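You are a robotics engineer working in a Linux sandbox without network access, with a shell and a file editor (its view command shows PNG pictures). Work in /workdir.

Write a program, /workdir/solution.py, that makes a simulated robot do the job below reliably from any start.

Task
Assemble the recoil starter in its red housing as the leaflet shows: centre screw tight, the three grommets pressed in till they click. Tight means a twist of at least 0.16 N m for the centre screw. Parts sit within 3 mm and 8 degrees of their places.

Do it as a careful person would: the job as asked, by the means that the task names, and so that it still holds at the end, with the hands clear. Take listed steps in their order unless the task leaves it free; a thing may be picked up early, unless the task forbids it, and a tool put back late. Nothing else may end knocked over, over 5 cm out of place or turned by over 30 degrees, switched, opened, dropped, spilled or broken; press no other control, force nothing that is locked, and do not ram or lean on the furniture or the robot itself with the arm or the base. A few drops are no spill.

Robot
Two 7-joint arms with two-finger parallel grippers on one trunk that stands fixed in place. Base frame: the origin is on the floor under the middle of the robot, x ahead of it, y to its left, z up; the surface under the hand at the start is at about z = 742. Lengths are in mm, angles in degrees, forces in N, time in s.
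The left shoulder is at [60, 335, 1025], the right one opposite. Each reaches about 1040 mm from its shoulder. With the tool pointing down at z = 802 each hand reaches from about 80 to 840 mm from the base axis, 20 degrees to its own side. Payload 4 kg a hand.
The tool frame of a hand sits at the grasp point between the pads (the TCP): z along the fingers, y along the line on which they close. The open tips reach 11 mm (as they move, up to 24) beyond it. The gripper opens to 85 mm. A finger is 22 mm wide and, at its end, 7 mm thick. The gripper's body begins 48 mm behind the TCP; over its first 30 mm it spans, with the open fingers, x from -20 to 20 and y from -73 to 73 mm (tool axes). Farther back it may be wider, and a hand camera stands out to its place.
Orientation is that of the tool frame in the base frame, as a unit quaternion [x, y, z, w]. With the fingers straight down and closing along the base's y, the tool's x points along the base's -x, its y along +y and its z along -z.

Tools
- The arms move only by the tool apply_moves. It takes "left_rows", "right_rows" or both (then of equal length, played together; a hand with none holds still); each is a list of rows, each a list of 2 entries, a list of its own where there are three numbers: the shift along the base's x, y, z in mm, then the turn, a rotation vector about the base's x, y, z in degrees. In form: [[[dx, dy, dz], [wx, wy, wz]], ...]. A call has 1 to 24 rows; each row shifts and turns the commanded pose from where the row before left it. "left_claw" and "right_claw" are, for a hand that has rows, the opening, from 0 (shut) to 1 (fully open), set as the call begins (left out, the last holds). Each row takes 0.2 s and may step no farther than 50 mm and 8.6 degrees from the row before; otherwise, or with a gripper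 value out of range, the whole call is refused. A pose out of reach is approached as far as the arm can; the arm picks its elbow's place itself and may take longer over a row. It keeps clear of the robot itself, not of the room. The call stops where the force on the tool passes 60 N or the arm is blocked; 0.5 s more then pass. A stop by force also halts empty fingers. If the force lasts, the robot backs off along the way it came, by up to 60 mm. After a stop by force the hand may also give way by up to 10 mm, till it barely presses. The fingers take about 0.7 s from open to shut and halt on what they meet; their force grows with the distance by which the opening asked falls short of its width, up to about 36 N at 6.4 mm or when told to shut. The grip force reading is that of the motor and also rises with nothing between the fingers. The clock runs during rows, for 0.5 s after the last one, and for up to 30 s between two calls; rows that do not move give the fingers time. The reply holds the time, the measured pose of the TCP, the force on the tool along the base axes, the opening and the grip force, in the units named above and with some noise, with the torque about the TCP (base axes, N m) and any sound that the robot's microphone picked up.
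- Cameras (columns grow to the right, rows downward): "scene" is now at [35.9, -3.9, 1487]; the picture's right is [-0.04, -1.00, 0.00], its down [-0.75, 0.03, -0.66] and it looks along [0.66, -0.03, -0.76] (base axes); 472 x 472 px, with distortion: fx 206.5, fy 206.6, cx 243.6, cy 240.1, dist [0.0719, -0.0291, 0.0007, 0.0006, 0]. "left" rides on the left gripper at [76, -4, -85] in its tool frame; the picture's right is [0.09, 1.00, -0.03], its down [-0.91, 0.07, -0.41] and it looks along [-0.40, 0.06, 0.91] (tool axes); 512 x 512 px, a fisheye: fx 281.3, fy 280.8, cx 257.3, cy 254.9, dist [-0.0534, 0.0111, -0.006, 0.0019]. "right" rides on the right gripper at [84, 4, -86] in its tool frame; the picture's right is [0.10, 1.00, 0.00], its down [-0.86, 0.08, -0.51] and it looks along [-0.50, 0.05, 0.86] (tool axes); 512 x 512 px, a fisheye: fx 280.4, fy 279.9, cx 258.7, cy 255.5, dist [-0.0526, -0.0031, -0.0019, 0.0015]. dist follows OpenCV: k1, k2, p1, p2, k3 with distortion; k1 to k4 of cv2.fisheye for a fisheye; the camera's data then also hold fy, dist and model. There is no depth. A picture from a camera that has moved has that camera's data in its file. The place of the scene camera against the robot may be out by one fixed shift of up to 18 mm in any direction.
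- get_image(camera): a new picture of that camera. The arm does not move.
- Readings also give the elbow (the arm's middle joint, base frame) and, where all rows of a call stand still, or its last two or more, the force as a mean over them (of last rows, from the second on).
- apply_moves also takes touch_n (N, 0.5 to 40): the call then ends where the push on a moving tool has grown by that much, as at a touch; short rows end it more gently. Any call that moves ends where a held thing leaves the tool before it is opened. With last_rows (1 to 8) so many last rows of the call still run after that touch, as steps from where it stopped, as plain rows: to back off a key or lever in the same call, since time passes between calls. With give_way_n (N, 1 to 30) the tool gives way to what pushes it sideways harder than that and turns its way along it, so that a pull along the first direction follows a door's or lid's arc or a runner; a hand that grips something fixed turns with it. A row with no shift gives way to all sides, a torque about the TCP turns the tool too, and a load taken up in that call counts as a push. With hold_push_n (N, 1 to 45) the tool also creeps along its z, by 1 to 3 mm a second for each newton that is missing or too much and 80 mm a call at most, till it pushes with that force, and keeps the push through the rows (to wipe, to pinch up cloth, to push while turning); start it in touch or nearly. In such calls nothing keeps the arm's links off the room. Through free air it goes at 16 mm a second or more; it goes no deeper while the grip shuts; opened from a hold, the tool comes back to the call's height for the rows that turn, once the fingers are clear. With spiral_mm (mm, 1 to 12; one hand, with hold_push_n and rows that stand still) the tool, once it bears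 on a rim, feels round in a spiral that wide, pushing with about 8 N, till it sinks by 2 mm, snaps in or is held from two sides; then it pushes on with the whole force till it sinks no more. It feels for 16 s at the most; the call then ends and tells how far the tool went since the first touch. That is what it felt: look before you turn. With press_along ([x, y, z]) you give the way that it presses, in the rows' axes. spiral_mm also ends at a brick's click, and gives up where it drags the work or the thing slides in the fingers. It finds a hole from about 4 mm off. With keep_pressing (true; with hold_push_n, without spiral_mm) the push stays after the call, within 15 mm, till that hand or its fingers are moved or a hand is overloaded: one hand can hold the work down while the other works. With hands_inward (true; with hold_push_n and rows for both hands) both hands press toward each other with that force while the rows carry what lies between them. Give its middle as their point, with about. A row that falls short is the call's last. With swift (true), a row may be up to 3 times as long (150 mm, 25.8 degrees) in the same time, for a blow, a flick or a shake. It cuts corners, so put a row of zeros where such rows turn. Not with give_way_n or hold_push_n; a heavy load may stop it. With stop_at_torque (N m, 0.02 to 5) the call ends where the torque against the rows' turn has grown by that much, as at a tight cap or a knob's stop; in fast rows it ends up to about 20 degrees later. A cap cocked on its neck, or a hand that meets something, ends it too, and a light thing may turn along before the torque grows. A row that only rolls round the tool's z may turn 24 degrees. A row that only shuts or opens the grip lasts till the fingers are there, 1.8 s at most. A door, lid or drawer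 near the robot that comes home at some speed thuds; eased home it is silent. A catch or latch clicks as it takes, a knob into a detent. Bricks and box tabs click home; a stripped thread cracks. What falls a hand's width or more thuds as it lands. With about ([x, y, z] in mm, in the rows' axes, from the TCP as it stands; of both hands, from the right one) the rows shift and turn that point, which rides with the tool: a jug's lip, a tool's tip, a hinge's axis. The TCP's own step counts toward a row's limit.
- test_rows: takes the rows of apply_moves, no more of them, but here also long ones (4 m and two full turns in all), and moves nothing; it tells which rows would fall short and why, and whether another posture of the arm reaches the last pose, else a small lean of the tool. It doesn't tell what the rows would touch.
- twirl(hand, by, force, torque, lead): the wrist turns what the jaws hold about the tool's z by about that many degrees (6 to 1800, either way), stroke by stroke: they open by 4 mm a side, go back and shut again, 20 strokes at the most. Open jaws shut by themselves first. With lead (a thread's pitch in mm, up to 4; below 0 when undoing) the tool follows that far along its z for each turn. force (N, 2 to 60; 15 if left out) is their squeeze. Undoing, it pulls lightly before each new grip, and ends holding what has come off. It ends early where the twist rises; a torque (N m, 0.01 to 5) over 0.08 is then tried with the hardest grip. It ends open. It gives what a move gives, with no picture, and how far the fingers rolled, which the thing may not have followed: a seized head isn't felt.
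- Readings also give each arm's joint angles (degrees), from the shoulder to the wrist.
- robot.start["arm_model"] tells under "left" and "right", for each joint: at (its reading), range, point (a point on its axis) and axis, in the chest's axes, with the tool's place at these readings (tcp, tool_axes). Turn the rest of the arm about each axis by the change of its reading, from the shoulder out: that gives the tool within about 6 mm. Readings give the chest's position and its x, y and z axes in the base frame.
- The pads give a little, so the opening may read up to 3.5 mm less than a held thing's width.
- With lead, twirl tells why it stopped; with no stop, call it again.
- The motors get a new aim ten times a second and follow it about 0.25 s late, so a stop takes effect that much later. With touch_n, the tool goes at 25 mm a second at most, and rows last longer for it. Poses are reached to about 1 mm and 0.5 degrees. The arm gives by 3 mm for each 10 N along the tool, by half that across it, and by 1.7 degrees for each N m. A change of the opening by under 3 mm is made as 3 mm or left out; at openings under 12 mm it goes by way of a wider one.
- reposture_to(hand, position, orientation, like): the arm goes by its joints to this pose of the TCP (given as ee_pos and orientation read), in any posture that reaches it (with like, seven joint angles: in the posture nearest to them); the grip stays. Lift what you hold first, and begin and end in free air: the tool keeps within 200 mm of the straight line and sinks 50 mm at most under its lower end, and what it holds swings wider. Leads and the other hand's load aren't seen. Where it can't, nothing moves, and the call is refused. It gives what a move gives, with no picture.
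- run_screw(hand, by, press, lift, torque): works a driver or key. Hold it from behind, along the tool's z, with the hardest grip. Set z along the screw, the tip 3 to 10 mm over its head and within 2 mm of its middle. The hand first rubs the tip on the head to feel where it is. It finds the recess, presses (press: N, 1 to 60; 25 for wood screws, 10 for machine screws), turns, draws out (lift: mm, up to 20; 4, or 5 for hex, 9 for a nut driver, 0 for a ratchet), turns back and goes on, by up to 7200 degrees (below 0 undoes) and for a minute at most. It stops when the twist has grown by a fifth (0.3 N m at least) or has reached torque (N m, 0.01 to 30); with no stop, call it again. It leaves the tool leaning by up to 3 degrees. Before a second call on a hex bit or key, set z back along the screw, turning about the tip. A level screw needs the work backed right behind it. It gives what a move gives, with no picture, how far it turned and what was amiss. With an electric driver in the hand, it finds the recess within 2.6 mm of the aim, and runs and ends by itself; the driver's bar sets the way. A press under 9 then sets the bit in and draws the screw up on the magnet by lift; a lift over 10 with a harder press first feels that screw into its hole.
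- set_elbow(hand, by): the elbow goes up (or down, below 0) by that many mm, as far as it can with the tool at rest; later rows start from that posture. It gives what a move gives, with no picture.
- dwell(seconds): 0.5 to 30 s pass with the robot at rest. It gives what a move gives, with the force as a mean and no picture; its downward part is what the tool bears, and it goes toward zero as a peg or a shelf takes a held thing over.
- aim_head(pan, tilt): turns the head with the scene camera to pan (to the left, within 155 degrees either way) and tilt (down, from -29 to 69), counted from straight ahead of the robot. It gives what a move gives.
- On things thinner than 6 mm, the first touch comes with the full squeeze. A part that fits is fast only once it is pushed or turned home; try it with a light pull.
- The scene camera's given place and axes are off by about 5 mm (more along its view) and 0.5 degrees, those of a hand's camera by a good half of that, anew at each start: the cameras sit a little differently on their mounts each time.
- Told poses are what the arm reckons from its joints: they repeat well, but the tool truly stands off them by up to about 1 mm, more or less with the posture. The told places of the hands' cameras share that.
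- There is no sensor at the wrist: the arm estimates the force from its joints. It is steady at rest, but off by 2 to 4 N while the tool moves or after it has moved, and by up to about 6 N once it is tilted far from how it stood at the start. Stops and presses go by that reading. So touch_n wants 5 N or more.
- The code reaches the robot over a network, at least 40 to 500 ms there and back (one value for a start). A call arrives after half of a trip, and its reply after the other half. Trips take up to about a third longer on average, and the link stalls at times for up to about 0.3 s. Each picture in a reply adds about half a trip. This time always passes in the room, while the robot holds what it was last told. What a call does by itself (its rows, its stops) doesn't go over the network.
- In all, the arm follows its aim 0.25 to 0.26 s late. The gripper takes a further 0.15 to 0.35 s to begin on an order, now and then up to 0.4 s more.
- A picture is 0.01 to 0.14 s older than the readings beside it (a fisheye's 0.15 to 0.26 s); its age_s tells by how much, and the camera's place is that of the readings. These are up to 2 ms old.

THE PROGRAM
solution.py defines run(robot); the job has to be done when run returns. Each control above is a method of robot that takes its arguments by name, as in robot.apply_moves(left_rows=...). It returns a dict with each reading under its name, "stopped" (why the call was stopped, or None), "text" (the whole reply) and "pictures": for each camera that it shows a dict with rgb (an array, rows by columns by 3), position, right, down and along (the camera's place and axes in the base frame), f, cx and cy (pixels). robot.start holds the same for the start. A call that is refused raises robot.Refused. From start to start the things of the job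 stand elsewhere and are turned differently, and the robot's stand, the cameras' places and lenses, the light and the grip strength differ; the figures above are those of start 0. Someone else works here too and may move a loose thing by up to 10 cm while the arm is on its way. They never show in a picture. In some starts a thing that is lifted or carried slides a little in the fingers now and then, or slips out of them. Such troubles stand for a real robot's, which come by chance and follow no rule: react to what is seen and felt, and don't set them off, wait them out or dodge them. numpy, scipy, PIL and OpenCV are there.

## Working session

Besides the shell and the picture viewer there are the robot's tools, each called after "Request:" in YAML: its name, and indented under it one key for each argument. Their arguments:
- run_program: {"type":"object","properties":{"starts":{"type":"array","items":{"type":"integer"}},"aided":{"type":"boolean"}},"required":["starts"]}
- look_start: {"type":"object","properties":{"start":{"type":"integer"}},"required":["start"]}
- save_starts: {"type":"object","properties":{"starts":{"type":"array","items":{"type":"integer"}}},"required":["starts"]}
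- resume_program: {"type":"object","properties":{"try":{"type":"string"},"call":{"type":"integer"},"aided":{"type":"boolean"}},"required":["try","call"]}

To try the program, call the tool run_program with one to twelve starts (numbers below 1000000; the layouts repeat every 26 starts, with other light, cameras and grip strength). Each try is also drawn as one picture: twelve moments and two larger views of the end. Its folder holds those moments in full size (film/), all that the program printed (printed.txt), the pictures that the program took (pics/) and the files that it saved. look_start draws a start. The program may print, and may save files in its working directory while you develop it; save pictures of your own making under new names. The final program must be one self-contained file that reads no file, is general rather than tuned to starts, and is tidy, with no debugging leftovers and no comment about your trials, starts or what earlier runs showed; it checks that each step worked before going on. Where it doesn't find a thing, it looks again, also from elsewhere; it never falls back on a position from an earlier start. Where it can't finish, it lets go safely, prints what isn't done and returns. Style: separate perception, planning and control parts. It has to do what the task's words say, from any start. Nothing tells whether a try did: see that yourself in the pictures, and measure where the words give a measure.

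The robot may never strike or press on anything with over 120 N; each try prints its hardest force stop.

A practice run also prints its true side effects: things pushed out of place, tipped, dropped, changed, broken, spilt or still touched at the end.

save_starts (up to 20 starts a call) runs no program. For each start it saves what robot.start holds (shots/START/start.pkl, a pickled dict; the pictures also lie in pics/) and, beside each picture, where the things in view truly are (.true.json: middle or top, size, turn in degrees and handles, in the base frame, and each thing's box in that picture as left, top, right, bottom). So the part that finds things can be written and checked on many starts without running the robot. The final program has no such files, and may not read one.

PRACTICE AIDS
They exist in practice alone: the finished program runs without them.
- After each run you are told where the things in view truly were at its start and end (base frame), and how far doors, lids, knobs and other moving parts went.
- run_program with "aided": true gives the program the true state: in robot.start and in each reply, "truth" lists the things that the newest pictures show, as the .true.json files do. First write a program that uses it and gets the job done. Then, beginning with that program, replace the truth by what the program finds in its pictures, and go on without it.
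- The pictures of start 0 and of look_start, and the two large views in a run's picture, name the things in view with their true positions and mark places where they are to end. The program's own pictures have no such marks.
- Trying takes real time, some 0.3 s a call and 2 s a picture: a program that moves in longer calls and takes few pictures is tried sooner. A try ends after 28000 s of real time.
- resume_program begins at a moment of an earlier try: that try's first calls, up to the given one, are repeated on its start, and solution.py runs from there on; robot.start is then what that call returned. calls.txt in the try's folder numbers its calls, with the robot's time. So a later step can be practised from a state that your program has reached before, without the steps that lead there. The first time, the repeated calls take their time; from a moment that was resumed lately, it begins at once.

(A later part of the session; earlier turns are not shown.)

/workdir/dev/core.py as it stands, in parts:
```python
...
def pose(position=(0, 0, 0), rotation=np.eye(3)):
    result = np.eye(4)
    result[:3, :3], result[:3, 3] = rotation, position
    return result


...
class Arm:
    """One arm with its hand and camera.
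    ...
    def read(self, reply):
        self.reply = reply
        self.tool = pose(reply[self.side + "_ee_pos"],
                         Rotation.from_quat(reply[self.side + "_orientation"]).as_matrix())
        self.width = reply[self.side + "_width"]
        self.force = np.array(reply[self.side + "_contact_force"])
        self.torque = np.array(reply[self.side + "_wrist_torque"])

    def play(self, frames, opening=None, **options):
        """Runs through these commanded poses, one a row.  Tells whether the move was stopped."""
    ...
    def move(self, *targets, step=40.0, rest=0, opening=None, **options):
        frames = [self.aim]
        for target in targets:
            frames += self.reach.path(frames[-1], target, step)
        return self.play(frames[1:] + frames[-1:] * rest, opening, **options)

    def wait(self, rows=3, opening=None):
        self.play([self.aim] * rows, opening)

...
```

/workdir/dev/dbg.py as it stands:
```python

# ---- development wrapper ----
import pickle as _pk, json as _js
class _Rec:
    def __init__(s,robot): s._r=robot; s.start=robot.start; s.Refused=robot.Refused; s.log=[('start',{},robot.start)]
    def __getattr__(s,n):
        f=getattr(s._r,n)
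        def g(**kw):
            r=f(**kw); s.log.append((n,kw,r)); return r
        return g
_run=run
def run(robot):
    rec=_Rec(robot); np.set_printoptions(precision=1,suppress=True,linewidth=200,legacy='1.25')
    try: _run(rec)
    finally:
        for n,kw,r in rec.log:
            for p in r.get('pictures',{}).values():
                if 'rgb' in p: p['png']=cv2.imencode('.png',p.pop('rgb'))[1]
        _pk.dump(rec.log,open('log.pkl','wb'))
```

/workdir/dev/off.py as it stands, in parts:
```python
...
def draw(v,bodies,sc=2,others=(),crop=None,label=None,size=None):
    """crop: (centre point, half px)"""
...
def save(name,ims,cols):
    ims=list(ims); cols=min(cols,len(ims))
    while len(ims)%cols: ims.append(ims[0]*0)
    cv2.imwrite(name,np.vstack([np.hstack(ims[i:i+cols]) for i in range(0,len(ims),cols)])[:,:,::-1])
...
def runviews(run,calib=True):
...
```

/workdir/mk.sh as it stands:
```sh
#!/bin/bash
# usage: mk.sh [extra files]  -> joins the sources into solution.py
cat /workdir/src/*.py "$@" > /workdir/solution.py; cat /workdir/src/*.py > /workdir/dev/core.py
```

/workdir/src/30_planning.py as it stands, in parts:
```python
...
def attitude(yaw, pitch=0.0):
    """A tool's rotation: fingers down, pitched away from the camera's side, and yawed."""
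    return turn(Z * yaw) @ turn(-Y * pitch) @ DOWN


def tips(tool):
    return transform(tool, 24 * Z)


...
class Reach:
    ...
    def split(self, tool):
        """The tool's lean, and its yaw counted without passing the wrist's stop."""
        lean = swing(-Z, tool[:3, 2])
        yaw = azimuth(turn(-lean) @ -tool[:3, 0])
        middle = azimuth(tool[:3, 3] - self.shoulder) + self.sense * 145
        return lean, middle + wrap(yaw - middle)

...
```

```bash
cd /workdir; cut -c1-230 runs/010_start53/printed.txt | head -110; ls runs/010_start53; tail -5 runs/010_start53/calls.txt | cut -c1-250; cat dev/fromtruth.py
```

```text
[('ulley', 0.67), ('sette', 0.79), ('plate', 0.76), ('ommet', 0.85), ('ommet', 0.8), ('ommet', 0.67), ('pawl', 0.79), ('pawl', 0.71), ('shim', 0.8), ('pring', 0.71), ('screw', 0.63)]
== spring cassette 20
  part spring cassette [536.1 365.6 740.5] 0.7 -40.4 0.79
  grasp left 2.1 [-0.6  0.3  0. ] 49.64298897763379 [ 0. -0.  0.] -23.738896041390547 [ 0.  -0.   5.3] 9.0
  down False [0.5 0.7 0.3] [-0.1  0.3 -0.3]
  width -0.005410713538225309 [-0.7  1.2  2.6]
  load [-0.4  0.   0.7] [-0.1 -0.2 -0.2] 0.77 56.0
  load [-0.1  0.1  0.3] [-0.1 -0.3 -0.2] 0.88 56.0
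  housing [-0.3  0.7 -1.5] 0.2 0.76
  insert [0.3 0.  0.4] True [ 0.9 -0.4 -0. ] [-0.5  1.7  1.5] call 50
  housing [ 0.1 -0.2  0.1] -0.0 0.67
  inspect [-0.2  0.6 -0.1] [ 0.2 -0.5 -0.1] 0.82
== shim 56
  part shim [591.3 -65.2 755.7] 26.3 -0.5 0.82
  grasp right 16.8 [ 9.5 -5.4  0. ] -17.893741814816778 [ 1.3 22.3 -0. ] -3.5066556189263736 [-3.6  1.3  0.6] 9.0
  down False [ 0.4 -0.5  0.4] [ 0.3 -1.3  0. ]
  width -0.5683158863128739 [ 1.1 -1.2  2. ]
  load [ 0.3 -0.2 -0.1] [ 0.  -1.1  0. ] 0.55 28.4
  load [-0.8 -0.   0.1] [-0.   0.9 -0.5] 0.81 28.4
  housing [ 0.7 -0.3  0.8] -0.3 0.68
  insert [-0.  -0.1  0.3] True [ 0.5 -0.5  1.7] [-1.  0. -2.] call 83
  housing [-0.2 -0.3 -0.3] 0.0 0.69
  inspect [-0.4  0.5 -0.2] [-1.7  1.5 -0. ] 0.94
== rope pulley 89
  part rope pulley [620.8 249.6 739.9] 0.2 80.8 0.76
  grasp left 0.7 [-0.  -0.2  0. ] 165.7560429508119 [ 0.2  0.1 -0. ] -28.812497499150922 [-0.  0. 12.] 9.0
  down False [-0.2  0.7 -0.2] [-0.2  2.2 -1. ]
  width -0.07418965445069858 [-0.3  2.1 -0.7]
  load [0.3 0.2 0.2] [-0.  -0.1 -0.4] 0.73 54.0
  load [-0.   0.1  0. ] [ 0.  0. -0.] 0.72 54.0
  housing [-0.9  0.4 -0.5] 0.4 0.78
  insert [-0.7  0.4 -0.1] False [-0.1 -0.2 -0.3] [-3.5  2.8 13.3] call 122
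  housing [-0.7 -0.2 -0.5] 0.1 0.4
  inspect [ 0.5 -0.4 -0.2] [-0.1 -0.2  0.3] 0.69
== pawl 128
  part pawl [636.9 -89.7 748.8] 0.2 -14.7 0.68
  grasp right 8.3 [-0.2 -0.1  0. ] -25.722169999054273 [-0.   0.3  0. ] -124.41620858582725 [5.3 5.6 1.8] 9.0
  down False [0.1 0.2 0.2] [ 0.2 -0.9 -0.4]
  width 0.011591502767206663 [ 0.  -0.9 -0.3]
  load [-0.3  0.3 -0.1] [-0.  -0.5  0.3] 0.45 22.8
  load [-0.1 -0.1 -0. ] [ 0.1 -0.7 -1.4] 0.56 22.8
  housing [ 0.4 -0.5  0.6] -0.3 0.79
  pulley [ 0.   0.2 16.8] -0.3 0.6
  insert [ 0.3 -0.  -0.2] False [ 0.   0.2 -2. ] [-1.3 -2.1  5.1] call 160
  housing [0.4 0.2 0. ] 0.1 0.79
  inspect [-0.  -0.2 -1.2] [-0.5 -1.7 -1.3] 0.67
== pawl 166
  part pawl [636.4 -92.  749. ] 0.2 -13.6 0.02
TROUBLE the pawl is no longer where it was
== friction spring 174
  part friction spring [ 609.4 -111.1  750.8] 0.3 0.1 0.75
  grasp right 1.2 [-0.3 -0.1  0. ] -19.905892567359672 [ 0.1 -0.3  0. ] -93.66722528556062 [-0.  0.  2.] 9.0
  down False [-0.2  0.1 -0.7] [-1.  -0.7 -1.3]
  width -0.26406533223651607 [-0.9 -0.5 -1.1]
  load [ 0.6 -0.3  0.1] [-0.  -0.6 -0. ] 0.35 20.4
  load [0.3 0.7 0.2] [ 0.1 -0.6  0.1] 0.46 20.4
  housing [-0.3  0.1  0. ] -0.0 0.77
  insert [ 0.1 -0.1  0.3] True [0.5 0.1 0.9] [-0.7 -0.9  0.2] call 203
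  housing [ 0.  -0.  -0.3] -0.0 0.74
  inspect [ 1.3  0.1 -0.4] [ 0.7 -3.3 -0.2] 0.54
== friction plate 209
  part friction plate [489.2 193.8 740.6] 0.2 1.2 0.77
  grasp left 0.4 [-0.2 -0.   0. ] 21.158214433129274 [ 0. -0.  0.] 46.293084400397305 [-0.  0.  2.] 9.0
  down False [-0.7  0.3  0.1] [ 0.   0.1 -2.4]
  width -0.14296859536317186 [-0.1  0.1  0.1]
  load [0.2 0.2 0.3] [0.  0.6 0. ] 0.59 52.0
  load [-0.1 -0.   0.2] [-0.1  0.2  0.1] 0.5 52.0
  housing [-0.4 -0.7 -0. ] 0.3 0.82
  insert [ 0.  -0.3 -0.4] True [-0.4 -0.3  0.6] [-1.1  0.  -0.8] call 234
  housing [-0.   0.  -0.1] -0.0 0.77
  inspect [-0.1  0.5  0.2] [ 0.3  1.4 -0.1] 0.77
== grommet 240
  part grommet [ 509.8 -123.   749.8] 2.7 -0.9 0.69
  grasp right 1.6 [ 1.1 -9.6  0. ] 9.13074983583165 [-0.5 -7.   0. ] -3.4258170848278553 [-0. -0. 10.] 9.0
  down False [ 0.3 -0.3 -0.6] [-0.5 -0.7 -1. ]
  width -0.9529368840689134 [-0.5 -0.7 -0.9]
  load [0.5 0.5 0.1] [ 0.  -0.7 -0.2] 0.33 11.6
  load [ 0.1 -0.   0. ] [ 0.1 -0.1 -0.2] 0.34 11.6
  housing [0.6 0.5 0.7] -0.4 0.73
  insert [ 0.  -0.4  0.3] True [ 0.4 -0.1  1.3] [-1.2 -1.6  0.1] call 267
  press 10 [ 1.4 -0.1  1.3] [-1.2 -0.7  0.3] ["stopped in row 11 (right hand): the force on the tool changed by as much as was asked; the commanded pose now lies on the row's line, as far along as the tool got"]
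  press 18 [3.3 0.3 0.4] [-2.  -3.4 12.9] []
  press 26 [ 6.8 -0.1 -1.5] [-0.2 -5.2 22.6] []
  housing [ 1.6 -4.1 -0.5] 1.0 0.54
  inspect [-3.4 -0.1  1.3] [1.3 0.8 0.1] 0.64
== grommet 277
  part grommet [ 542.2 -140.8  750.7] 3.2 0.2 0.73
  grasp right 1.1 [-0.5  7.   0. ] 30.34778397642738 [ 0.3  7.1 -0. ] -2.8393519408149643 [ 0. -0. 10.] 9.0
  down False [ 0.  -0.2  0. ] [-1.  -0.6  1. ]
  width -0.9529368840689134 [-0.9 -0.7  1.1]
  load [0.2 0.2 0.1] [ 0.  -0.9  0.1] 0.37 11.6
  load [-0.1 -0.1  0. ] [-0.   0.1 -0. ] 0.4 11.6
  housing [-0.1 -0.4 -0.4] -0.3 0.57
  insert [ 0.1 -0.1 -0.2] True [0.6 0.3 9.2] [-0.9 -0.7  0.2] call 305
  load [-0.   0.1  0. ] [ 0.  -0.3  0.2] 0.44 11.2
  housing [-0.2  0.4  0.2] 0.3 0.56
  insert [ 0.2 -0.1  0.4] True [0.9 0.4 9. ] [-2.2 -0.8  0.2] call 318
  load [0.1 0.1 0. ] [ 0.  -0.5  0.1] 0.43 11.2
  housing [ 0.3 -0.1 -0.1] -0.1 0.55
  insert [-0.1  0.2  0.1] True [0.3 0.5 9. ] [-1.5 -0.7  0.9] call 333
TROUBLE the grommet does not go in
== grommet 338
  part grommet [ 541.9 -141.   750.4] 3.2 -1.3 0.04
TROUBLE the grommet is no longer where it was
== centre screw 345
  part centre screw [ 676.9 -102.1  749.9] 2.8 -0.3 0.78
  grasp right 8.1 [-2.7 -0.6  0. ] -80.34769832474552 [-0.2 -0.3  0. ] -2.9843092364058634 [ 0.  -0.  12.9] 9.000000000000002
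  down False [ 0.4 -0.5  0.1] [-0.9 -1.   0.9]
  width 0.34389470456237525 [-1.  -1.   1.1]
  load [-0.3  0.1 -0. ] [0.  0.1 0. ] 0.39 10.0
calls.txt
film
film.png
log.pkl
pics
printed.txt
solution.py
364 680.1 s apply_moves
365 681.0 s apply_moves
366 683.0 s apply_moves
367 685.4 s apply_moves
368 685.7 s get_image
NAMES={'red starter housing':'HOUSING','spring cassette':'CASSETTE','starter shim':'SHIM','white rope pulley':'PULLEY','black pawl':'PAWL','friction spring':'SPRING','gold friction plate':'PLATE','centre screw':'SCREW','rubber grommet':'GROMMET'}
def truth_bodies(truth,scale):
    out=[]
    for t in truth:
        if t['name'] in NAMES:
            sh=globals()[NAMES[t['name']]]; pts=sh.edges[:,0]; mid=(pts.min(0)+pts.max(0))/2
            R=turn(Z*t['yaw']); b=Body(sh,pose(np.array(t['centre'])-R@mid*scale,R),scale,t['tilt']); out.append(b)
    return out
```

```bash
cd /workdir; tail -5 runs/010_start53/printed.txt; cat > dev/a1.py <<'E'
from off import *
V,log=runviews('010_start53')
ks=sorted(V); print(ks[-30:])
for i in (267,269,270,271,367): print(i,log[i][1].keys(),{k:v for k,v in log[i][2].items() if k not in('pictures','text') and not k.startswith(('left','chest'))})
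print(log[367][2]['text'])
ims=[draw(V[k],[],crop=(tips(V[k].tool),70),size=480,label=str(k)) for k in (268,272,306,ks[-3],ks[-2],ks[-1])]
save('/tmp/a.png',ims,3)
E
cd dev; python a1.py
```

```text
  width 0.34389470456237525 [-1.  -1.   1.1]
  load [-0.3  0.1 -0. ] [0.  0.1 0. ] 0.39 10.0
  load [0.2 0.2 0. ] [-0.   0.3 -0. ] 0.33 10.0
  housing [-0.  -0.1  0.2] -0.3 0.49
  insert [0.  0.2 0.1] True [-0.6  0.1  6.4] [-1.7 -0.4  0.9] call 367
[245, 253, 256, 258, 268, 272, 275, 277, 279, 281, 289, 292, 294, 306, 309, 311, 319, 322, 324, 334, 338, 340, 342, 345, 347, 349, 357, 360, 362, 368]
267 dict_keys(['right_rows', 'touch_n']) {'stopped': "stopped in row 10 (right hand): the force on the tool changed by as much as was asked; the commanded pose now lies on the row's line, as far along as the tool got", 'time': 517.6, 'right_ee_pos': [586.3, 30.5, 794.0], 'right_orientation': [0.03, 0.998, -0.003, 0.054], 'right_contact_force': [-1.2, -1.6, 0.1], 'right_wrist_torque': [0.27, -0.14, -0.04], 'right_width': 12.4, 'right_grip_force': 30.4, 'right_joint angles': [17.3, 63.2, -45.3, 65.4, 49.7, 65.1, 112.3], 'right_elbow': [419.0, -226.1, 1217.9], "right joints allow a turn about the tool's z of": [340.0, -70.0], 'head pan, tilt': [19.1, 64.2], 'stopped in row 10 (right hand)': "the force on the tool changed by as much as was asked; the commanded pose now lies on the row's line, as far along as the tool got", 'truth': [{'name': 'red starter housing', 'centre': [540.0, 52.0, 762.0], 'size': [119.0, 121.0, 45.0], 'yaw': -114.0, 'tilt': 0, 'foot_top_z': [739.0, 784.0]}, {'name': 'spring cassette', 'centre': [531.0, 56.0, 749.0], 'size': [56.0, 62.0, 11.0], 'yaw': -114.0, 'tilt': 0, 'foot_top_z': [743.0, 754.0]}, {'name': 'starter shim', 'centre': [533.0, 55.0, 755.0], 'size':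 [29.0, 29.0, 2.0], 'yaw': -70.0, 'tilt': 0, 'foot_top_z': [754.0, 755.0]}, {'name': 'white rope pulley', 'centre': [534.0, 55.0, 768.0], 'size': [93.0, 93.0, 25.0], 'yaw': 67.0, 'tilt': 0, 'foot_top_z': [755.0, 781.0]}, {'name': 'black pawl', 'centre': [681.0, -50.0, 753.0], 'size': [10.0, 23.0, 7.0], 'yaw': 9.0, 'tilt': 0, 'foot_top_z': [749.0, 756.0]}, {'name': 'gold friction plate', 'centre': [533.0, 55.0, 786.0], 'size': [52.0, 52.0, 9.0], 'yaw': -49.0, 'tilt': 0, 'foot_top_z': [782.0, 791.0]}, {'name': 'centre screw', 'centre': [676.0, -101.0, 757.0], 'size': [16.0, 16.0, 16.0], 'yaw': -84.0, 'tilt': 0, 'foot_top_z': [749.0, 765.0]}, {'name': 'rubber grommet', 'centre': [523.0, -65.0, 758.0], 'size': [13.0, 13.0, 16.0], 'yaw': -87.0, 'tilt': 0, 'foot_top_z': [750.0, 765.0]}, {'name': 'rubber grommet', 'centre': [588.0, 31.0, 768.0], 'size': [13.0, 13.0, 16.0], 'yaw': -119.0, 'tilt': 3, 'foot_top_z': [760.0, 776.0]}, {'name': 'rubber grommet', 'centre': [542.0, -141.0, 757.0], 'size': [13.0, 13.0, 16.0], 'yaw': -82.0, 'tilt': 3, 'foot_top_z': [749.0, 766.0]}, {'name': 'cross screwdriver', 'centre': [726.0, 45.0, 754.0], 'size': [198.0, 33.0, 30.0], 'yaw': -74.0, 'tilt': 0, 'foot_top_z': [739.0, 769.0], 'handles': [[711.0, 98.0, 754.0]]}, {'name': 'new filter', 'centre': [492.0, 475.0, 764.0], 'size': [59.0, 59.0, 49.0], 'yaw': -56.0, 'tilt': 0, 'foot_top_z': [739.0, 788.0]}, {'name': 'recoil starter leaflet', 'centre': [888.0, 105.0, 882.0], 'size': [453.0, 208.0, 286.0], 'yaw': -85.0, 'tilt': 0, 'foot_top_z': [739.0, 1025.0]}, {'name': 'scrap tray', 'centre': [657.0, 447.0, 755.0], 'size': [106.0, 129.0, 30.0], 'yaw': -80.0, 'tilt': 0, 'foot_top_z': [739.0, 770.0]}, {'name': 'orange ring nut', 'centre': [619.0, -321.0, 750.0], 'size': [53.0, 53.0, 22.0], 'yaw': -37.0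, 'tilt': 0, 'foot_top_z': [739.0, 761.0]}, {'name': 'grey hose tail', 'centre': [724.0, -323.0, 762.0], 'size': [40.0, 40.0, 45.0], 'yaw': -121.0, 'tilt': 0, 'foot_top_z': [739.0, 785.0]}]}
269 dict_keys(['right_rows', 'touch_n']) {'stopped': "stopped in row 11 (right hand): the force on the tool changed by as much as was asked; the commanded pose now lies on the row's line, as far along as the tool got", 'time': 520.8, 'right_ee_pos': [587.0, 30.5, 794.0], 'right_orientation': [0.031, 0.998, -0.002, 0.058], 'right_contact_force': [-1.2, -0.7, 0.3], 'right_wrist_torque': [0.27, -0.2, -0.05], 'right_width': 12.4, 'right_grip_force': 30.7, 'right_joint angles': [17.3, 63.0, -45.1, 65.9, 49.9, 64.4, 112.0], 'right_elbow': [418.0, -226.0, 1220.1], "right joints allow a turn about the tool's z of": [340.0, -70.0], 'head pan, tilt': [19.1, 64.2], 'stopped in row 11 (right hand)': "the force on the tool changed by as much as was asked; the commanded pose now lies on the row's line, as far along as the tool got", 'truth': [{'name': 'red starter housing', 'centre': [540.0, 51.0, 762.0], 'size': [119.0, 121.0, 45.0], 'yaw': -112.0, 'tilt': 0, 'foot_top_z': [739.0, 784.0]}, {'name': 'spring cassette', 'centre': [531.0, 55.0, 749.0], 'size': [56.0, 62.0, 11.0], 'yaw': -112.0, 'tilt': 0, 'foot_top_z': [743.0, 754.0]}, {'name': 'starter shim', 'centre': [534.0, 54.0, 755.0], 'size': [29.0, 29.0, 2.0], 'yaw': -68.0, 'tilt': 0, 'foot_top_z': [754.0, 755.0]}, {'name': 'white rope pulley', 'centre': [534.0, 53.0, 768.0], 'size': [93.0, 93.0, 25.0], 'yaw': 69.0, 'tilt': 0, 'foot_top_z': [755.0, 781.0]}, {'name': 'black pawl', 'centre': [681.0, -50.0, 753.0], 'size': [10.0, 23.0, 7.0], 'yaw': 9.0, 'tilt': 0, 'foot_top_z': [749.0, 756.0]}, {'name': 'gold friction plate', 'centre': [533.0, 53.0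, 786.0], 'size': [52.0, 52.0, 9.0], 'yaw': -48.0, 'tilt': 0, 'foot_top_z': [782.0, 791.0]}, {'name': 'centre screw', 'centre': [676.0, -101.0, 757.0], 'size': [16.0, 16.0, 16.0], 'yaw': -84.0, 'tilt': 0, 'foot_top_z': [749.0, 765.0]}, {'name': 'rubber grommet', 'centre': [523.0, -65.0, 758.0], 'size': [13.0, 13.0, 16.0], 'yaw': -87.0, 'tilt': 0, 'foot_top_z': [750.0, 765.0]}, {'name': 'rubber grommet', 'centre': [589.0, 31.0, 768.0], 'size': [13.0, 13.0, 16.0], 'yaw': -119.0, 'tilt': 2, 'foot_top_z': [760.0, 776.0]}, {'name': 'rubber grommet', 'centre': [542.0, -141.0, 757.0], 'size': [13.0, 13.0, 16.0], 'yaw': -82.0, 'tilt': 3, 'foot_top_z': [749.0, 766.0]}, {'name': 'cross screwdriver', 'centre': [726.0, 45.0, 754.0], 'size': [198.0, 33.0, 30.0], 'yaw': -74.0, 'tilt': 0, 'foot_top_z': [739.0, 769.0], 'handles': [[711.0, 98.0, 754.0]]}, {'name': 'new filter', 'centre': [492.0, 475.0, 764.0], 'size': [59.0, 59.0, 49.0], 'yaw': -56.0, 'tilt': 0, 'foot_top_z': [739.0, 788.0]}, {'name': 'recoil starter leaflet', 'centre': [888.0, 105.0, 882.0], 'size': [453.0, 208.0, 286.0], 'yaw': -85.0, 'tilt': 0, 'foot_top_z': [739.0, 1025.0]}, {'name': 'scrap tray', 'centre': [657.0, 447.0, 755.0], 'size': [106.0, 129.0, 30.0], 'yaw': -80.0, 'tilt': 0, 'foot_top_z': [739.0, 770.0]}, {'name': 'orange ring nut', 'centre': [619.0, -321.0, 750.0], 'size': [53.0, 53.0, 22.0], 'yaw': -37.0, 'tilt': 0, 'foot_top_z': [739.0, 761.0]}, {'name': 'grey hose tail', 'centre': [724.0, -323.0, 762.0], 'size': [40.0, 40.0, 45.0], 'yaw': -121.0, 'tilt': 0, 'foot_top_z': [739.0, 785.0]}]}
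270 dict_keys(['right_rows', 'touch_n']) {'stopped': None, 'time': 523.7, 'right_ee_pos': [588.8, 30.9, 793.1], 'right_orientation': [0.032, 0.998, -0.002, 0.059], 'right_contact_force': [-2.0, -3.4, 12.9], 'right_wrist_torque': [0.19, -0.21, -0.06], 'right_width': 12.4, 'right_grip_force': 30.4, 'right_joint angles': [17.4, 63.2, -44.9, 65.6, 49.9, 64.4, 111.9], 'right_elbow': [419.0, -224.8, 1218.9], "right joints allow a turn about the tool's z of": [340.0, -70.0], 'head pan, tilt': [19.1, 64.2], 'truth': [{'name': 'red starter housing', 'centre': [541.0, 50.0, 764.0], 'size': [119.0, 121.0, 45.0], 'yaw': -112.0, 'tilt': 3, 'foot_top_z': [738.0, 790.0]}, {'name': 'spring cassette', 'centre': [531.0, 54.0, 751.0], 'size': [56.0, 62.0, 11.0], 'yaw': -111.0, 'tilt': 3, 'foot_top_z': [744.0, 758.0]}, {'name': 'starter shim', 'centre': [535.0, 53.0, 757.0], 'size': [29.0, 29.0, 2.0], 'yaw': -68.0, 'tilt': 3, 'foot_top_z': [755.0, 759.0]}, {'name': 'white rope pulley', 'centre': [535.0, 53.0, 771.0], 'size': [93.0, 93.0, 25.0], 'yaw': 69.0, 'tilt': 3, 'foot_top_z': [755.0, 786.0]}, {'name': 'black pawl', 'centre': [681.0, -50.0, 753.0], 'size': [10.0, 23.0, 7.0], 'yaw': 9.0, 'tilt': 0, 'foot_top_z': [749.0, 756.0]}, {'name': 'gold friction plate', 'centre': [536.0, 52.0, 789.0], 'size': [52.0, 52.0, 9.0], 'yaw': -47.0, 'tilt': 3, 'foot_top_z': [783.0, 795.0]}, {'name': 'centre screw', 'centre': [676.0, -101.0, 757.0], 'size': [16.0, 16.0, 16.0], 'yaw': -84.0, 'tilt': 0, 'foot_top_z': [749.0, 765.0]}, {'name': 'rubber grommet', 'centre': [523.0, -65.0, 758.0], 'size': [13.0, 13.0, 16.0], 'yaw': -87.0, 'tilt': 0, 'foot_top_z': [750.0, 765.0]}, {'name': 'rubber grommet', 'centre': [591.0, 31.0, 767.0], 'size': [13.0, 13.0, 16.0], 'yaw': -119.0, 'tilt': 2, 'foot_top_z': [759.0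, 775.0]}, {'name': 'rubber grommet', 'centre': [542.0, -141.0, 757.0], 'size': [13.0, 13.0, 16.0], 'yaw': -82.0, 'tilt': 3, 'foot_top_z': [749.0, 766.0]}, {'name': 'cross screwdriver', 'centre': [726.0, 45.0, 754.0], 'size': [198.0, 33.0, 30.0], 'yaw': -74.0, 'tilt': 0, 'foot_top_z': [739.0, 769.0], 'handles': [[711.0, 98.0, 754.0]]}, {'name': 'new filter', 'centre': [492.0, 475.0, 764.0], 'size': [59.0, 59.0, 49.0], 'yaw': -56.0, 'tilt': 0, 'foot_top_z': [739.0, 788.0]}, {'name': 'recoil starter leaflet', 'centre': [888.0, 105.0, 882.0], 'size': [453.0, 208.0, 286.0], 'yaw': -85.0, 'tilt': 0, 'foot_top_z': [739.0, 1025.0]}, {'name': 'scrap tray', 'centre': [657.0, 447.0, 755.0], 'size': [106.0, 129.0, 30.0], 'yaw': -80.0, 'tilt': 0, 'foot_top_z': [739.0, 770.0]}, {'name': 'orange ring nut', 'centre': [619.0, -321.0, 750.0], 'size': [53.0, 53.0, 22.0], 'yaw': -37.0, 'tilt': 0, 'foot_top_z': [739.0, 761.0]}, {'name': 'grey hose tail', 'centre': [724.0, -323.0, 762.0], 'size': [40.0, 40.0, 45.0], 'yaw': -121.0, 'tilt': 0, 'foot_top_z': [739.0, 785.0]}]}
271 dict_keys(['right_rows', 'touch_n']) {'stopped': None, 'time': 526.8, 'right_ee_pos': [592.0, 30.4, 791.2], 'right_orientation': [0.033, 0.997, 0.0, 0.063], 'right_contact_force': [-0.2, -5.2, 22.6], 'right_wrist_torque': [0.29, -0.22, -0.07], 'right_width': 12.4, 'right_grip_force': 31.1, 'right_joint angles': [17.3, 63.3, -44.6, 65.6, 50.2, 63.8, 111.8], 'right_elbow': [419.0, -226.0, 1218.1], "right joints allow a turn about the tool's z of": [350.0, -70.0], 'head pan, tilt': [19.1, 64.2], 'truth': [{'name': 'red starter housing', 'centre': [545.0, 49.0, 769.0], 'size': [119.0, 121.0, 45.0], 'yaw': -110.0, 'tilt': 10, 'foot_top_z': [735.0, 803.0]}, {'name': 'spring cassette', 'centre': [533.0, 53.0, 758.0], 'size':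 [56.0, 62.0, 11.0], 'yaw': -110.0, 'tilt': 10, 'foot_top_z': [747.0, 769.0]}, {'name': 'starter shim', 'centre': [537.0, 52.0, 763.0], 'size': [29.0, 29.0, 2.0], 'yaw': -67.0, 'tilt': 10, 'foot_top_z': [759.0, 768.0]}, {'name': 'white rope pulley', 'centre': [539.0, 51.0, 777.0], 'size': [93.0, 93.0, 25.0], 'yaw': 70.0, 'tilt': 10, 'foot_top_z': [755.0, 798.0]}, {'name': 'black pawl', 'centre': [681.0, -50.0, 753.0], 'size': [10.0, 23.0, 7.0], 'yaw': 9.0, 'tilt': 0, 'foot_top_z': [749.0, 756.0]}, {'name': 'gold friction plate', 'centre': [542.0, 50.0, 795.0], 'size': [52.0, 52.0, 9.0], 'yaw': -47.0, 'tilt': 10, 'foot_top_z': [784.0, 805.0]}, {'name': 'centre screw', 'centre': [676.0, -101.0, 757.0], 'size': [16.0, 16.0, 16.0], 'yaw': -84.0, 'tilt': 0, 'foot_top_z': [749.0, 765.0]}, {'name': 'rubber grommet', 'centre': [523.0, -65.0, 758.0], 'size': [13.0, 13.0, 16.0], 'yaw': -87.0, 'tilt': 0, 'foot_top_z': [750.0, 765.0]}, {'name': 'rubber grommet', 'centre': [594.0, 31.0, 765.0], 'size': [13.0, 13.0, 16.0], 'yaw': -118.0, 'tilt': 7, 'foot_top_z': [757.0, 774.0]}, {'name': 'rubber grommet', 'centre': [542.0, -141.0, 757.0], 'size': [13.0, 13.0, 16.0], 'yaw': -82.0, 'tilt': 3, 'foot_top_z': [749.0, 766.0]}, {'name': 'cross screwdriver', 'centre': [726.0, 45.0, 754.0], 'size': [198.0, 33.0, 30.0], 'yaw': -74.0, 'tilt': 0, 'foot_top_z': [739.0, 769.0], 'handles': [[711.0, 98.0, 754.0]]}, {'name': 'new filter', 'centre': [492.0, 475.0, 764.0], 'size': [59.0, 59.0, 49.0], 'yaw': -56.0, 'tilt': 0, 'foot_top_z': [739.0, 788.0]}, {'name': 'recoil starter leaflet', 'centre': [888.0, 105.0, 882.0], 'size': [453.0, 208.0, 286.0], 'yaw': -85.0, 'tilt': 0, 'foot_top_z': [739.0, 1025.0]}, {'name': 'scrap tray', 'centre': [657.0, 447.0, 755.0], 'size': [106.0, 129.0, 30.0], 'yaw': -80.0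, 'tilt': 0, 'foot_top_z': [739.0, 770.0]}, {'name': 'orange ring nut', 'centre': [619.0, -321.0, 750.0], 'size': [53.0, 53.0, 22.0], 'yaw': -37.0, 'tilt': 0, 'foot_top_z': [739.0, 761.0]}, {'name': 'grey hose tail', 'centre': [724.0, -323.0, 762.0], 'size': [40.0, 40.0, 45.0], 'yaw': -121.0, 'tilt': 0, 'foot_top_z': [739.0, 785.0]}]}
367 dict_keys(['right_rows', 'touch_n']) {'stopped': "stopped in row 9 (right hand): the force on the tool changed by as much as was asked; the commanded pose now lies on the row's line, as far along as the tool got", 'time': 685.4, 'right_ee_pos': [534.3, 50.7, 816.5], 'right_orientation': [0.024, 1.0, -0.002, 0.001], 'right_contact_force': [-1.7, -0.4, 0.9], 'right_wrist_torque': [0.24, -0.34, -0.01], 'right_width': 10.0, 'right_grip_force': 30.4, 'right_joint angles': [21.2, 59.3, -40.5, 65.6, 37.5, 67.5, 116.0], 'right_elbow': [398.0, -206.1, 1243.0], "right joints allow a turn about the tool's z of": [340.0, -70.0], 'head pan, tilt': [19.1, 64.2], 'stopped in row 9 (right hand)': "the force on the tool changed by as much as was asked; the commanded pose now lies on the row's line, as far along as the tool got", 'truth': [{'name': 'red starter housing', 'centre': [541.0, 49.0, 762.0], 'size': [119.0, 121.0, 45.0], 'yaw': -109.0, 'tilt': 0, 'foot_top_z': [739.0, 784.0]}, {'name': 'spring cassette', 'centre': [531.0, 52.0, 749.0], 'size': [56.0, 62.0, 11.0], 'yaw': -109.0, 'tilt': 0, 'foot_top_z': [743.0, 754.0]}, {'name': 'starter shim', 'centre': [534.0, 51.0, 755.0], 'size': [29.0, 29.0, 2.0], 'yaw': -66.0, 'tilt': 0, 'foot_top_z': [754.0, 755.0]}, {'name': 'white rope pulley', 'centre': [534.0, 51.0, 768.0], 'size': [93.0, 93.0, 25.0], 'yaw': 71.0, 'tilt': 0, 'foot_top_z': [755.0, 781.0]}, {'name': 'black pawl', 'centre': [681.0, -50.0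, 753.0], 'size': [10.0, 23.0, 7.0], 'yaw': 9.0, 'tilt': 0, 'foot_top_z': [749.0, 756.0]}, {'name': 'gold friction plate', 'centre': [534.0, 50.0, 786.0], 'size': [52.0, 52.0, 9.0], 'yaw': -45.0, 'tilt': 0, 'foot_top_z': [782.0, 791.0]}, {'name': 'centre screw', 'centre': [534.0, 51.0, 787.0], 'size': [16.0, 16.0, 16.0], 'yaw': -7.0, 'tilt': 0, 'foot_top_z': [779.0, 795.0]}, {'name': 'rubber grommet', 'centre': [523.0, -65.0, 758.0], 'size': [13.0, 13.0, 16.0], 'yaw': -87.0, 'tilt': 0, 'foot_top_z': [750.0, 765.0]}, {'name': 'rubber grommet', 'centre': [591.0, 31.0, 768.0], 'size': [13.0, 13.0, 16.0], 'yaw': -118.0, 'tilt': 0, 'foot_top_z': [760.0, 775.0]}, {'name': 'rubber grommet', 'centre': [519.0, 110.0, 771.0], 'size': [13.0, 13.0, 16.0], 'yaw': -105.0, 'tilt': 44, 'foot_top_z': [760.0, 782.0]}, {'name': 'cross screwdriver', 'centre': [726.0, 45.0, 754.0], 'size': [198.0, 33.0, 30.0], 'yaw': -74.0, 'tilt': 0, 'foot_top_z': [739.0, 769.0], 'handles': [[711.0, 98.0, 754.0]]}, {'name': 'new filter', 'centre': [492.0, 475.0, 764.0], 'size': [59.0, 59.0, 49.0], 'yaw': -56.0, 'tilt': 0, 'foot_top_z': [739.0, 788.0]}, {'name': 'recoil starter leaflet', 'centre': [888.0, 105.0, 882.0], 'size': [453.0, 208.0, 286.0], 'yaw': -85.0, 'tilt': 0, 'foot_top_z': [739.0, 1025.0]}, {'name': 'scrap tray', 'centre': [657.0, 447.0, 755.0], 'size': [106.0, 129.0, 30.0], 'yaw': -80.0, 'tilt': 0, 'foot_top_z': [739.0, 770.0]}, {'name': 'orange ring nut', 'centre': [619.0, -321.0, 750.0], 'size': [53.0, 53.0, 22.0], 'yaw': -37.0, 'tilt': 0, 'foot_top_z': [739.0, 761.0]}, {'name': 'grey hose tail', 'centre': [724.0, -323.0, 762.0], 'size': [40.0, 40.0, 45.0], 'yaw': -121.0, 'tilt': 0, 'foot_top_z': [739.0, 785.0]}]}
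time: 685.4
left_ee_pos: [420.0, 379.4, 1000.3]
left_orientation: [0.001, 1.0, -0.001, 0.0]
left_contact_force: [-0.7, 0.0, -0.7]
left_wrist_torque: [0.21, 0.03, 0.01]
left_width: 84.8
left_grip_force: 0.1
left_joint angles: [-57.9, 23.3, -68.2, 102.2, 22.9, 70.2, 163.4]
left_elbow: [138.0, 470.9, 1413.8]
right_ee_pos: [534.3, 50.7, 816.5]
right_orientation: [0.024, 1.0, -0.002, 0.001]
right_contact_force: [-1.7, -0.4, 0.9]
right_wrist_torque: [0.24, -0.34, -0.01]
right_width: 10.0
right_grip_force: 30.4
right_joint angles: [21.2, 59.3, -40.5, 65.6, 37.5, 67.5, 116.0]
right_elbow: [398.0, -206.1, 1243.0]
right joints allow a turn about the tool's z of: [340.0, -70.0]
chest position: [-0.0, -0.0, 1024.8]
chest axes: [[1.0, 0.0, 0.0], [0.0, 1.0, 0.0], [0.0, 0.0, 1.0]]
head pan, tilt: [19.1, 64.2]
stopped in row 9 (right hand): the force on the tool changed by as much as was asked; the commanded pose now lies on the row's line, as far along as the tool got
```

View /tmp/a.png

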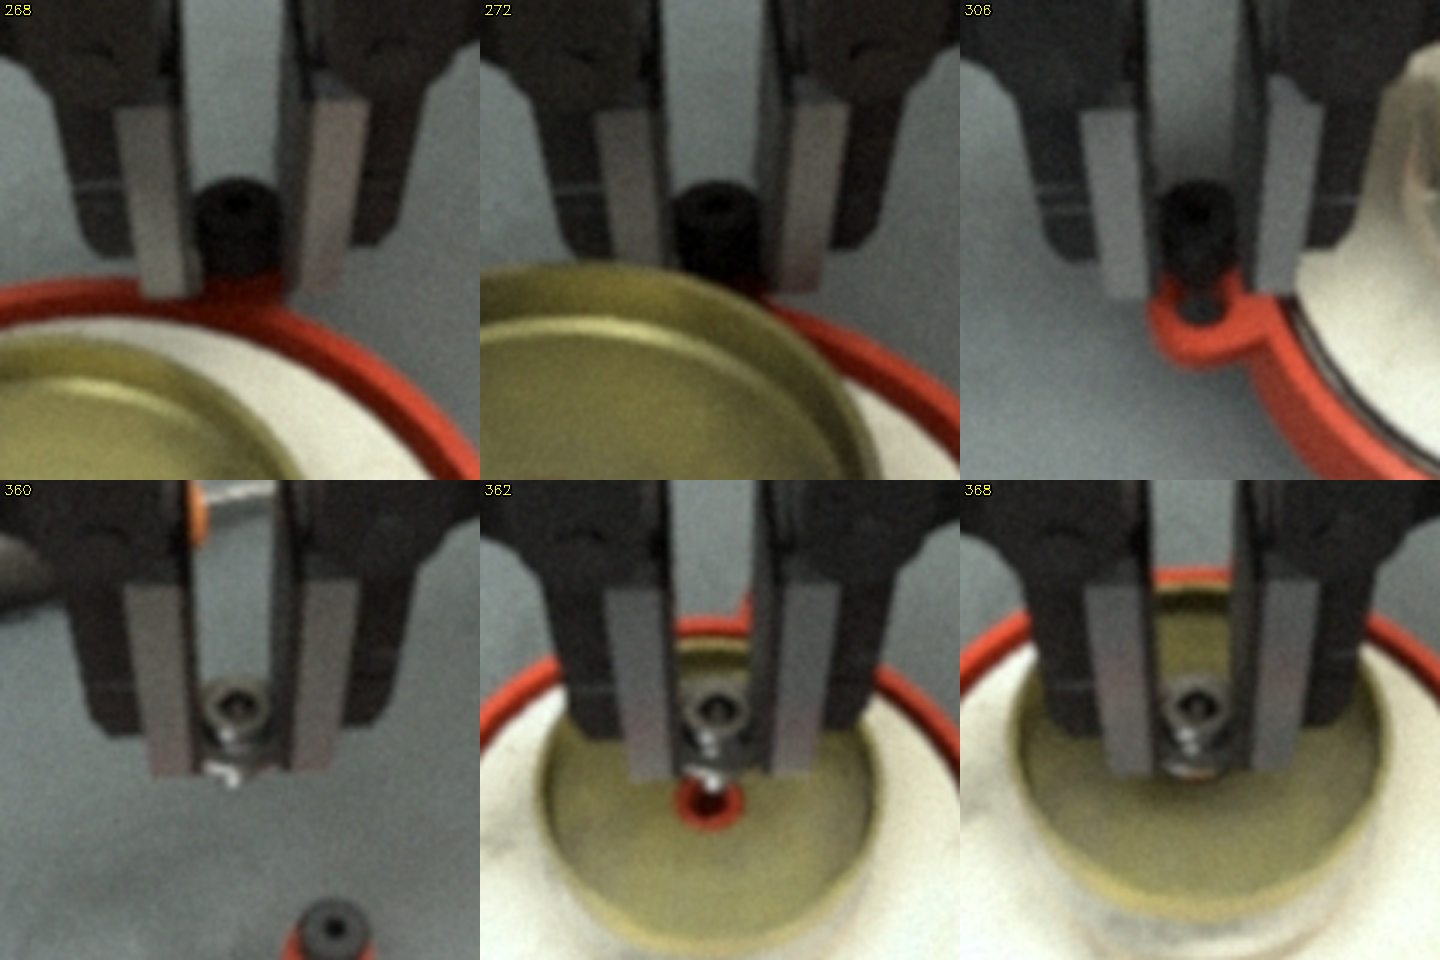

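```bash
cd /workdir; cat > dev/util.py <<'E'

def extra(r): return [l for l in r['text'].split('\n') if not l.startswith(('left_','right_','left j','right j','time','chest','head'))]
def tr(r,*names): return [(t['name'][-7:],t['centre'],t['yaw'],t['tilt']) for t in r.get('truth',[]) if any(n in t['name'] for n in names)]
E
cat > dev/exp5.py <<'E'

def run(robot):
    arm=Arm(robot,'right')
    def show(tag):
        r=robot.get_image(camera='right')
        print(tag,arm.tool[:3,3],round(arm.reach.split(arm.tool)[1]),arm.force,np.round(arm.torque*1000),arm.width,arm.reply['time'],extra(arm.reply),tr(r,'housing','centre screw'))
    show('0')
    for k in range(7):
        arm.read(robot.twirl(hand='right',by=360,force=15,lead=1.0,torque=0.06)); show(k)
E
./mk.sh dev/util.py dev/exp5.py dev/dbg.py
```

```text
(no output)
```

Request:
resume_program:
  try: "010_start53"
  call: 367
  aided: true

```text
start 53: the program ran to its end; ended at 898 s after 15 calls; force stops 0; side effects: none; picture: runs/011_start53/film.png
truly, at the start (base frame, mm): red starter housing middle [540.0, 53.0, 762.0], turned -114.0 degrees; spring cassette middle [534.0, 364.0, 745.0], turned -40.0 degrees; starter shim middle [590.0, -65.0, 756.0], turned -86.0 degrees; white rope pulley middle [619.0, 250.0, 752.0], turned -99.0 degrees; black pawl middle [681.0, -50.0, 753.0], turned 9.0 degrees; black pawl middle [638.0, -84.0, 753.0], turned -15.0 degrees; friction spring middle [609.0, -111.0, 753.0], turned -121.0 degrees; gold friction plate middle [489.0, 195.0, 744.0], turned -75.0 degrees; centre screw middle [676.0, -101.0, 757.0], turned -84.0 degrees; rubber grommet middle [523.0, -65.0, 758.0], turned -87.0 degrees; rubber grommet middle [509.0, -123.0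, 757.0], turned -107.0 degrees; rubber grommet middle [542.0, -141.0, 757.0], turned -82.0 degrees; new filter middle [492.0, 475.0, 764.0], turned -56.0 degrees; scrap tray middle [657.0, 447.0, 755.0], turned -80.0 degrees; cross screwdriver middle [726.0, 45.0, 754.0], turned -74.0 degrees; orange ring nut middle [619.0, -321.0, 750.0], turned -37.0 degrees
truly, at the end (base frame, mm): red starter housing middle [524.0, 54.0, 762.0], turned 95.0 degrees; spring cassette middle [534.0, 55.0, 749.0], turned 95.0 degrees; starter shim middle [531.0, 54.0, 755.0], turned 139.0 degrees; white rope pulley middle [531.0, 54.0, 768.0], turned -84.0 degrees; black pawl middle [681.0, -50.0, 753.0], turned 9.0 degrees; black pawl middle [522.0, 73.0, 777.0], turned 94.0 degrees; friction spring middle [531.0, 55.0, 778.0], turned 14.0 degrees; gold friction plate middle [531.0, 55.0, 786.0], turned 160.0 degrees; centre screw middle [531.0, 55.0, 781.0], turned -147.0 degrees; rubber grommet middle [523.0, -65.0, 758.0], turned -87.0 degrees; rubber grommet middle [471.0, 49.0, 768.0], turned 87.0 degrees; rubber grommet middle [568.0, 7.0, 771.0], turned 102.0 degrees; cross screwdriver middle [726.0, 45.0, 754.0], turned -74.0 degrees; new filter middle [492.0, 475.0, 764.0], turned -56.0 degrees; recoil starter leaflet middle [888.0, 105.0, 882.0], turned -85.0 degrees; scrap tray middle [657.0, 447.0, 755.0], turned -80.0 degrees
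0 [534.3  50.7 816.4] -3 [-1.7 -0.4  0.9] [ 240. -340.  -10.] 10.0 685.4 ["stopped in row 9 (right hand): the force on the tool changed by as much as was asked; the commanded pose now lies on the row's line, as far along as the tool got"] [('housing', [541.0, 49.0, 762.0], -109.0, 0), ('e screw', [534.0, 51.0, 787.0], -7.0, 0)]
0 [534.8  50.3 815.4] -183 [-1.1  0.3 -0.6] [  70. -360.  -40.] 16.4 708.2 ['fingers rolled: 360.0', 'strokes: 3'] [('housing', [541.0, 47.0, 762.0], -114.0, 0), ('e screw', [534.0, 50.0, 786.0], -6.0, 0)]
1 [535.   50.9 814.7] -183 [-1.  -1.3 -0.5] [ 260. -260.   60.] 17.2 740.6 ['fingers rolled: 360.0', 'strokes: 4'] [('housing', [537.0, 45.0, 762.0], -147.0, 0), ('e screw', [533.0, 51.0, 785.0], -4.0, 0)]
2 [534.1  52.2 813.7] -184 [-1.4 -0.8 -0.1] [ 160. -290.   30.] 16.4 772.8 ['fingers rolled: 360.0', 'strokes: 4'] [('housing', [535.0, 45.0, 762.0], -170.0, 0), ('e screw', [534.0, 52.0, 784.0], -4.0, 0)]
3 [533.7  52.2 812.7] -184 [-0.8  0.  -1.2] [  30. -130.  -30.] 17.2 804.9 ['fingers rolled: 360.0', 'strokes: 4'] [('housing', [531.0, 45.0, 762.0], 163.0, 0), ('e screw', [533.0, 52.0, 783.0], -3.0, 0)]
4 [533.3  53.6 811.7] -184 [-2.6 -0.8 -0.1] [ 370. -370.   50.] 17.2 837.3 ['fingers rolled: 360.0', 'strokes: 4'] [('housing', [529.0, 48.0, 762.0], 140.0, 0), ('e screw', [533.0, 54.0, 782.0], -2.0, 0)]
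5 [532.7  53.7 811. ] -184 [ 0.1 -0.8 -0.6] [ 250. -120.  -20.] 17.2 869.8 ['fingers rolled: 360.0', 'strokes: 4'] [('housing', [526.0, 51.0, 762.0], 110.0, 0), ('e screw', [533.0, 54.0, 781.0], 1.0, 0)]
6 [532.1  54.6 813.2] -155 [ 0.6 -1.2  0.2] [210.   0. 100.] 0.0 898.1 ['fingers rolled: 140.0', 'strokes: 3', 'stopped: the grip shut on nothing'] [('housing', [524.0, 54.0, 762.0], 95.0, 0), ('e screw', [531.0, 55.0, 781.0], -147.0, 0)]
```

```bash
cd /workdir; cat > dev/exp5.py <<'E'

def run(robot):
    arm=Arm(robot,'right')
    def show(tag,pic=True):
        r=robot.get_image(camera='right') if pic else {}
        print(tag,arm.tool[:3,3],round(arm.reach.split(arm.tool)[1]),arm.force,round(arm.torque[2]*1000),arm.width,[e[:70] for e in extra(arm.reply)],[(t[1],t[2]) for t in tr(r,'housing','centre screw')])
    xy=tips(arm.tool)[:2]
    def at(yaw,z): return pose((*xy,z),attitude(yaw))
    z=arm.tool[2,3]
    for k in range(17):
        arm.wait(4,15)
        arm.move(at(40,z+1),at(40,z),rest=2)
        arm.wait(5,0)
        if k<2: show('grip',False)
        stop=arm.play([at(40-15*i,z) for i in range(1,12)],hold_push_n=10,stop_at_torque=0.15)
        show(k,k%3==0 or k>10); z=arm.tool[2,3]; arm.aim=at(arm.reach.split(arm.aim)[1],z)
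        if stop: break
    for k in range(3):
        arm.wait(4,15)
        arm.move(at(40,z+1),at(40,z),rest=2)
        arm.wait(5,0); show('grip')
        for j in range(3):
            arm.play([at(40-20*j-4*i,z) for i in range(1,6)],hold_push_n=18,keep_pressing=True); show('T')
        z=arm.tool[2,3]; arm.aim=at(arm.reach.split(arm.aim)[1],z)
E
./mk.sh dev/util.py dev/exp5.py dev/dbg.py
```

```text
(no output)
```

Request:
resume_program:
  try: "010_start53"
  call: 367
  aided: true

```text
start 53: the program ran to its end; ended at 753 s after 39 calls; force stops 0; side effects: rs screw is still touched; picture: runs/012_start53/film.png
truly, at the start (base frame, mm): red starter housing middle [540.0, 53.0, 762.0], turned -114.0 degrees; spring cassette middle [534.0, 364.0, 745.0], turned -40.0 degrees; starter shim middle [590.0, -65.0, 756.0], turned -86.0 degrees; white rope pulley middle [619.0, 250.0, 752.0], turned -99.0 degrees; black pawl middle [681.0, -50.0, 753.0], turned 9.0 degrees; black pawl middle [638.0, -84.0, 753.0], turned -15.0 degrees; friction spring middle [609.0, -111.0, 753.0], turned -121.0 degrees; gold friction plate middle [489.0, 195.0, 744.0], turned -75.0 degrees; centre screw middle [676.0, -101.0, 757.0], turned -84.0 degrees; rubber grommet middle [523.0, -65.0, 758.0], turned -87.0 degrees; rubber grommet middle [509.0, -123.0, 757.0], turned -107.0 degrees; rubber grommet middle [542.0, -141.0, 757.0], turned -82.0 degrees; new filter middle [492.0, 475.0, 764.0], turned -56.0 degrees; scrap tray middle [657.0, 447.0, 755.0], turned -80.0 degrees; cross screwdriver middle [726.0, 45.0, 754.0], turned -74.0 degrees; orange ring nut middle [619.0, -321.0, 750.0], turned -37.0 degrees
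truly, at the end (base frame, mm): red starter housing middle [543.0, 51.0, 762.0], turned -110.0 degrees; white rope pulley middle [536.0, 53.0, 768.0], turned 71.0 degrees; black pawl middle [681.0, -50.0, 753.0], turned 9.0 degrees; gold friction plate middle [537.0, 53.0, 786.0], turned -45.0 degrees; centre screw middle [536.0, 53.0, 786.0], turned -138.0 degrees; rubber grommet middle [523.0, -65.0, 758.0], turned -87.0 degrees; rubber grommet middle [593.0, 33.0, 768.0], turned -118.0 degrees; rubber grommet middle [522.0, 112.0, 771.0], turned -105.0 degrees; cross screwdriver middle [726.0, 45.0, 754.0], turned -74.0 degrees; new filter middle [492.0, 475.0, 764.0], turned -56.0 degrees; recoil starter leaflet middle [888.0, 105.0, 882.0], turned -85.0 degrees; scrap tray middle [657.0, 447.0, 755.0], turned -80.0 degrees; orange ring nut middle [619.0, -321.0, 750.0], turned -37.0 degrees; grey hose tail middle [724.0, -323.0, 762.0], turned -121.0 degrees
grip [534.8  51.  818.8] 40 [-1.2 -0.4  1.8] 60 0.0 [] []
0 [534.9  50.9 818.3] -125 [-2.5 -2.2  8.5] -30 0.0 [] [([542.0, 49.0, 762.0], -110.0), ([535.0, 52.0, 786.0], -171.0)]
grip [535.2  51.3 816.3] 40 [-0.1  0.3  7.5] -60 10.0 [] []
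1 [535.4  51.  816.1] 18 [-0.1  0.  -0.8] 100 10.0 ['stopped in row 2 (right hand): the torque grew by the amount asked; th'] []
grip [535.3  51.3 816.2] 40 [-0.2 -0.4  0.8] 70 10.0 [] [([541.0, 48.0, 762.0], -109.0), ([534.0, 51.0, 787.0], -80.0)]
T [536.1  51.2 815.9] 20 [-5.3 -6.1 18.4] 0 10.0 [] [([541.0, 49.0, 762.0], -109.0), ([534.0, 51.0, 786.0], -98.0)]
T [536.6  51.2 815.8] 0 [-5.3 -4.8 18.8] -30 10.0 [] [([542.0, 49.0, 762.0], -109.0), ([535.0, 51.0, 786.0], -117.0)]
T [536.6  50.9 815.6] -20 [-4.5 -4.7 18.3] 50 10.0 [] [([542.0, 49.0, 762.0], -109.0), ([535.0, 52.0, 786.0], -137.0)]
grip [537.1  52.7 816.1] 40 [-3.3 -1.4 16.9] 130 10.0 [] [([542.0, 50.0, 762.0], -109.0), ([535.0, 52.0, 786.0], -78.0)]
T [537.4  52.7 815.8] 20 [-2.4 -3.2 18.1] 150 10.0 [] [([542.0, 50.0, 762.0], -109.0), ([536.0, 52.0, 786.0], -97.0)]
T [537.6  52.3 815.8] 0 [-2.4 -3.  18.7] 70 10.0 [] [([543.0, 50.0, 762.0], -109.0), ([536.0, 52.0, 786.0], -117.0)]
T [537.8  51.7 815.6] -20 [-2.6 -4.7 17.2] 40 10.0 [] [([543.0, 50.0, 762.0], -109.0), ([536.0, 53.0, 786.0], -137.0)]
grip [537.7  53.6 815.9] 40 [-1.8  0.1 17.7] 130 10.0 [] [([543.0, 51.0, 762.0], -110.0), ([536.0, 53.0, 786.0], -78.0)]
T [538.   53.2 815.8] 20 [-2.1 -1.7 18.4] 60 10.0 [] [([543.0, 51.0, 762.0], -110.0), ([536.0, 53.0, 786.0], -98.0)]
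T [538.1  52.8 815.8] 0 [-1.8 -2.3 17.6] 40 10.0 [] [([543.0, 51.0, 762.0], -110.0), ([536.0, 53.0, 786.0], -118.0)]
T [538.   52.4 815.8] -20 [-2.2 -3.  18.7] -110 10.0 [] [([543.0, 51.0, 762.0], -110.0), ([536.0, 53.0, 786.0], -137.0)]
```

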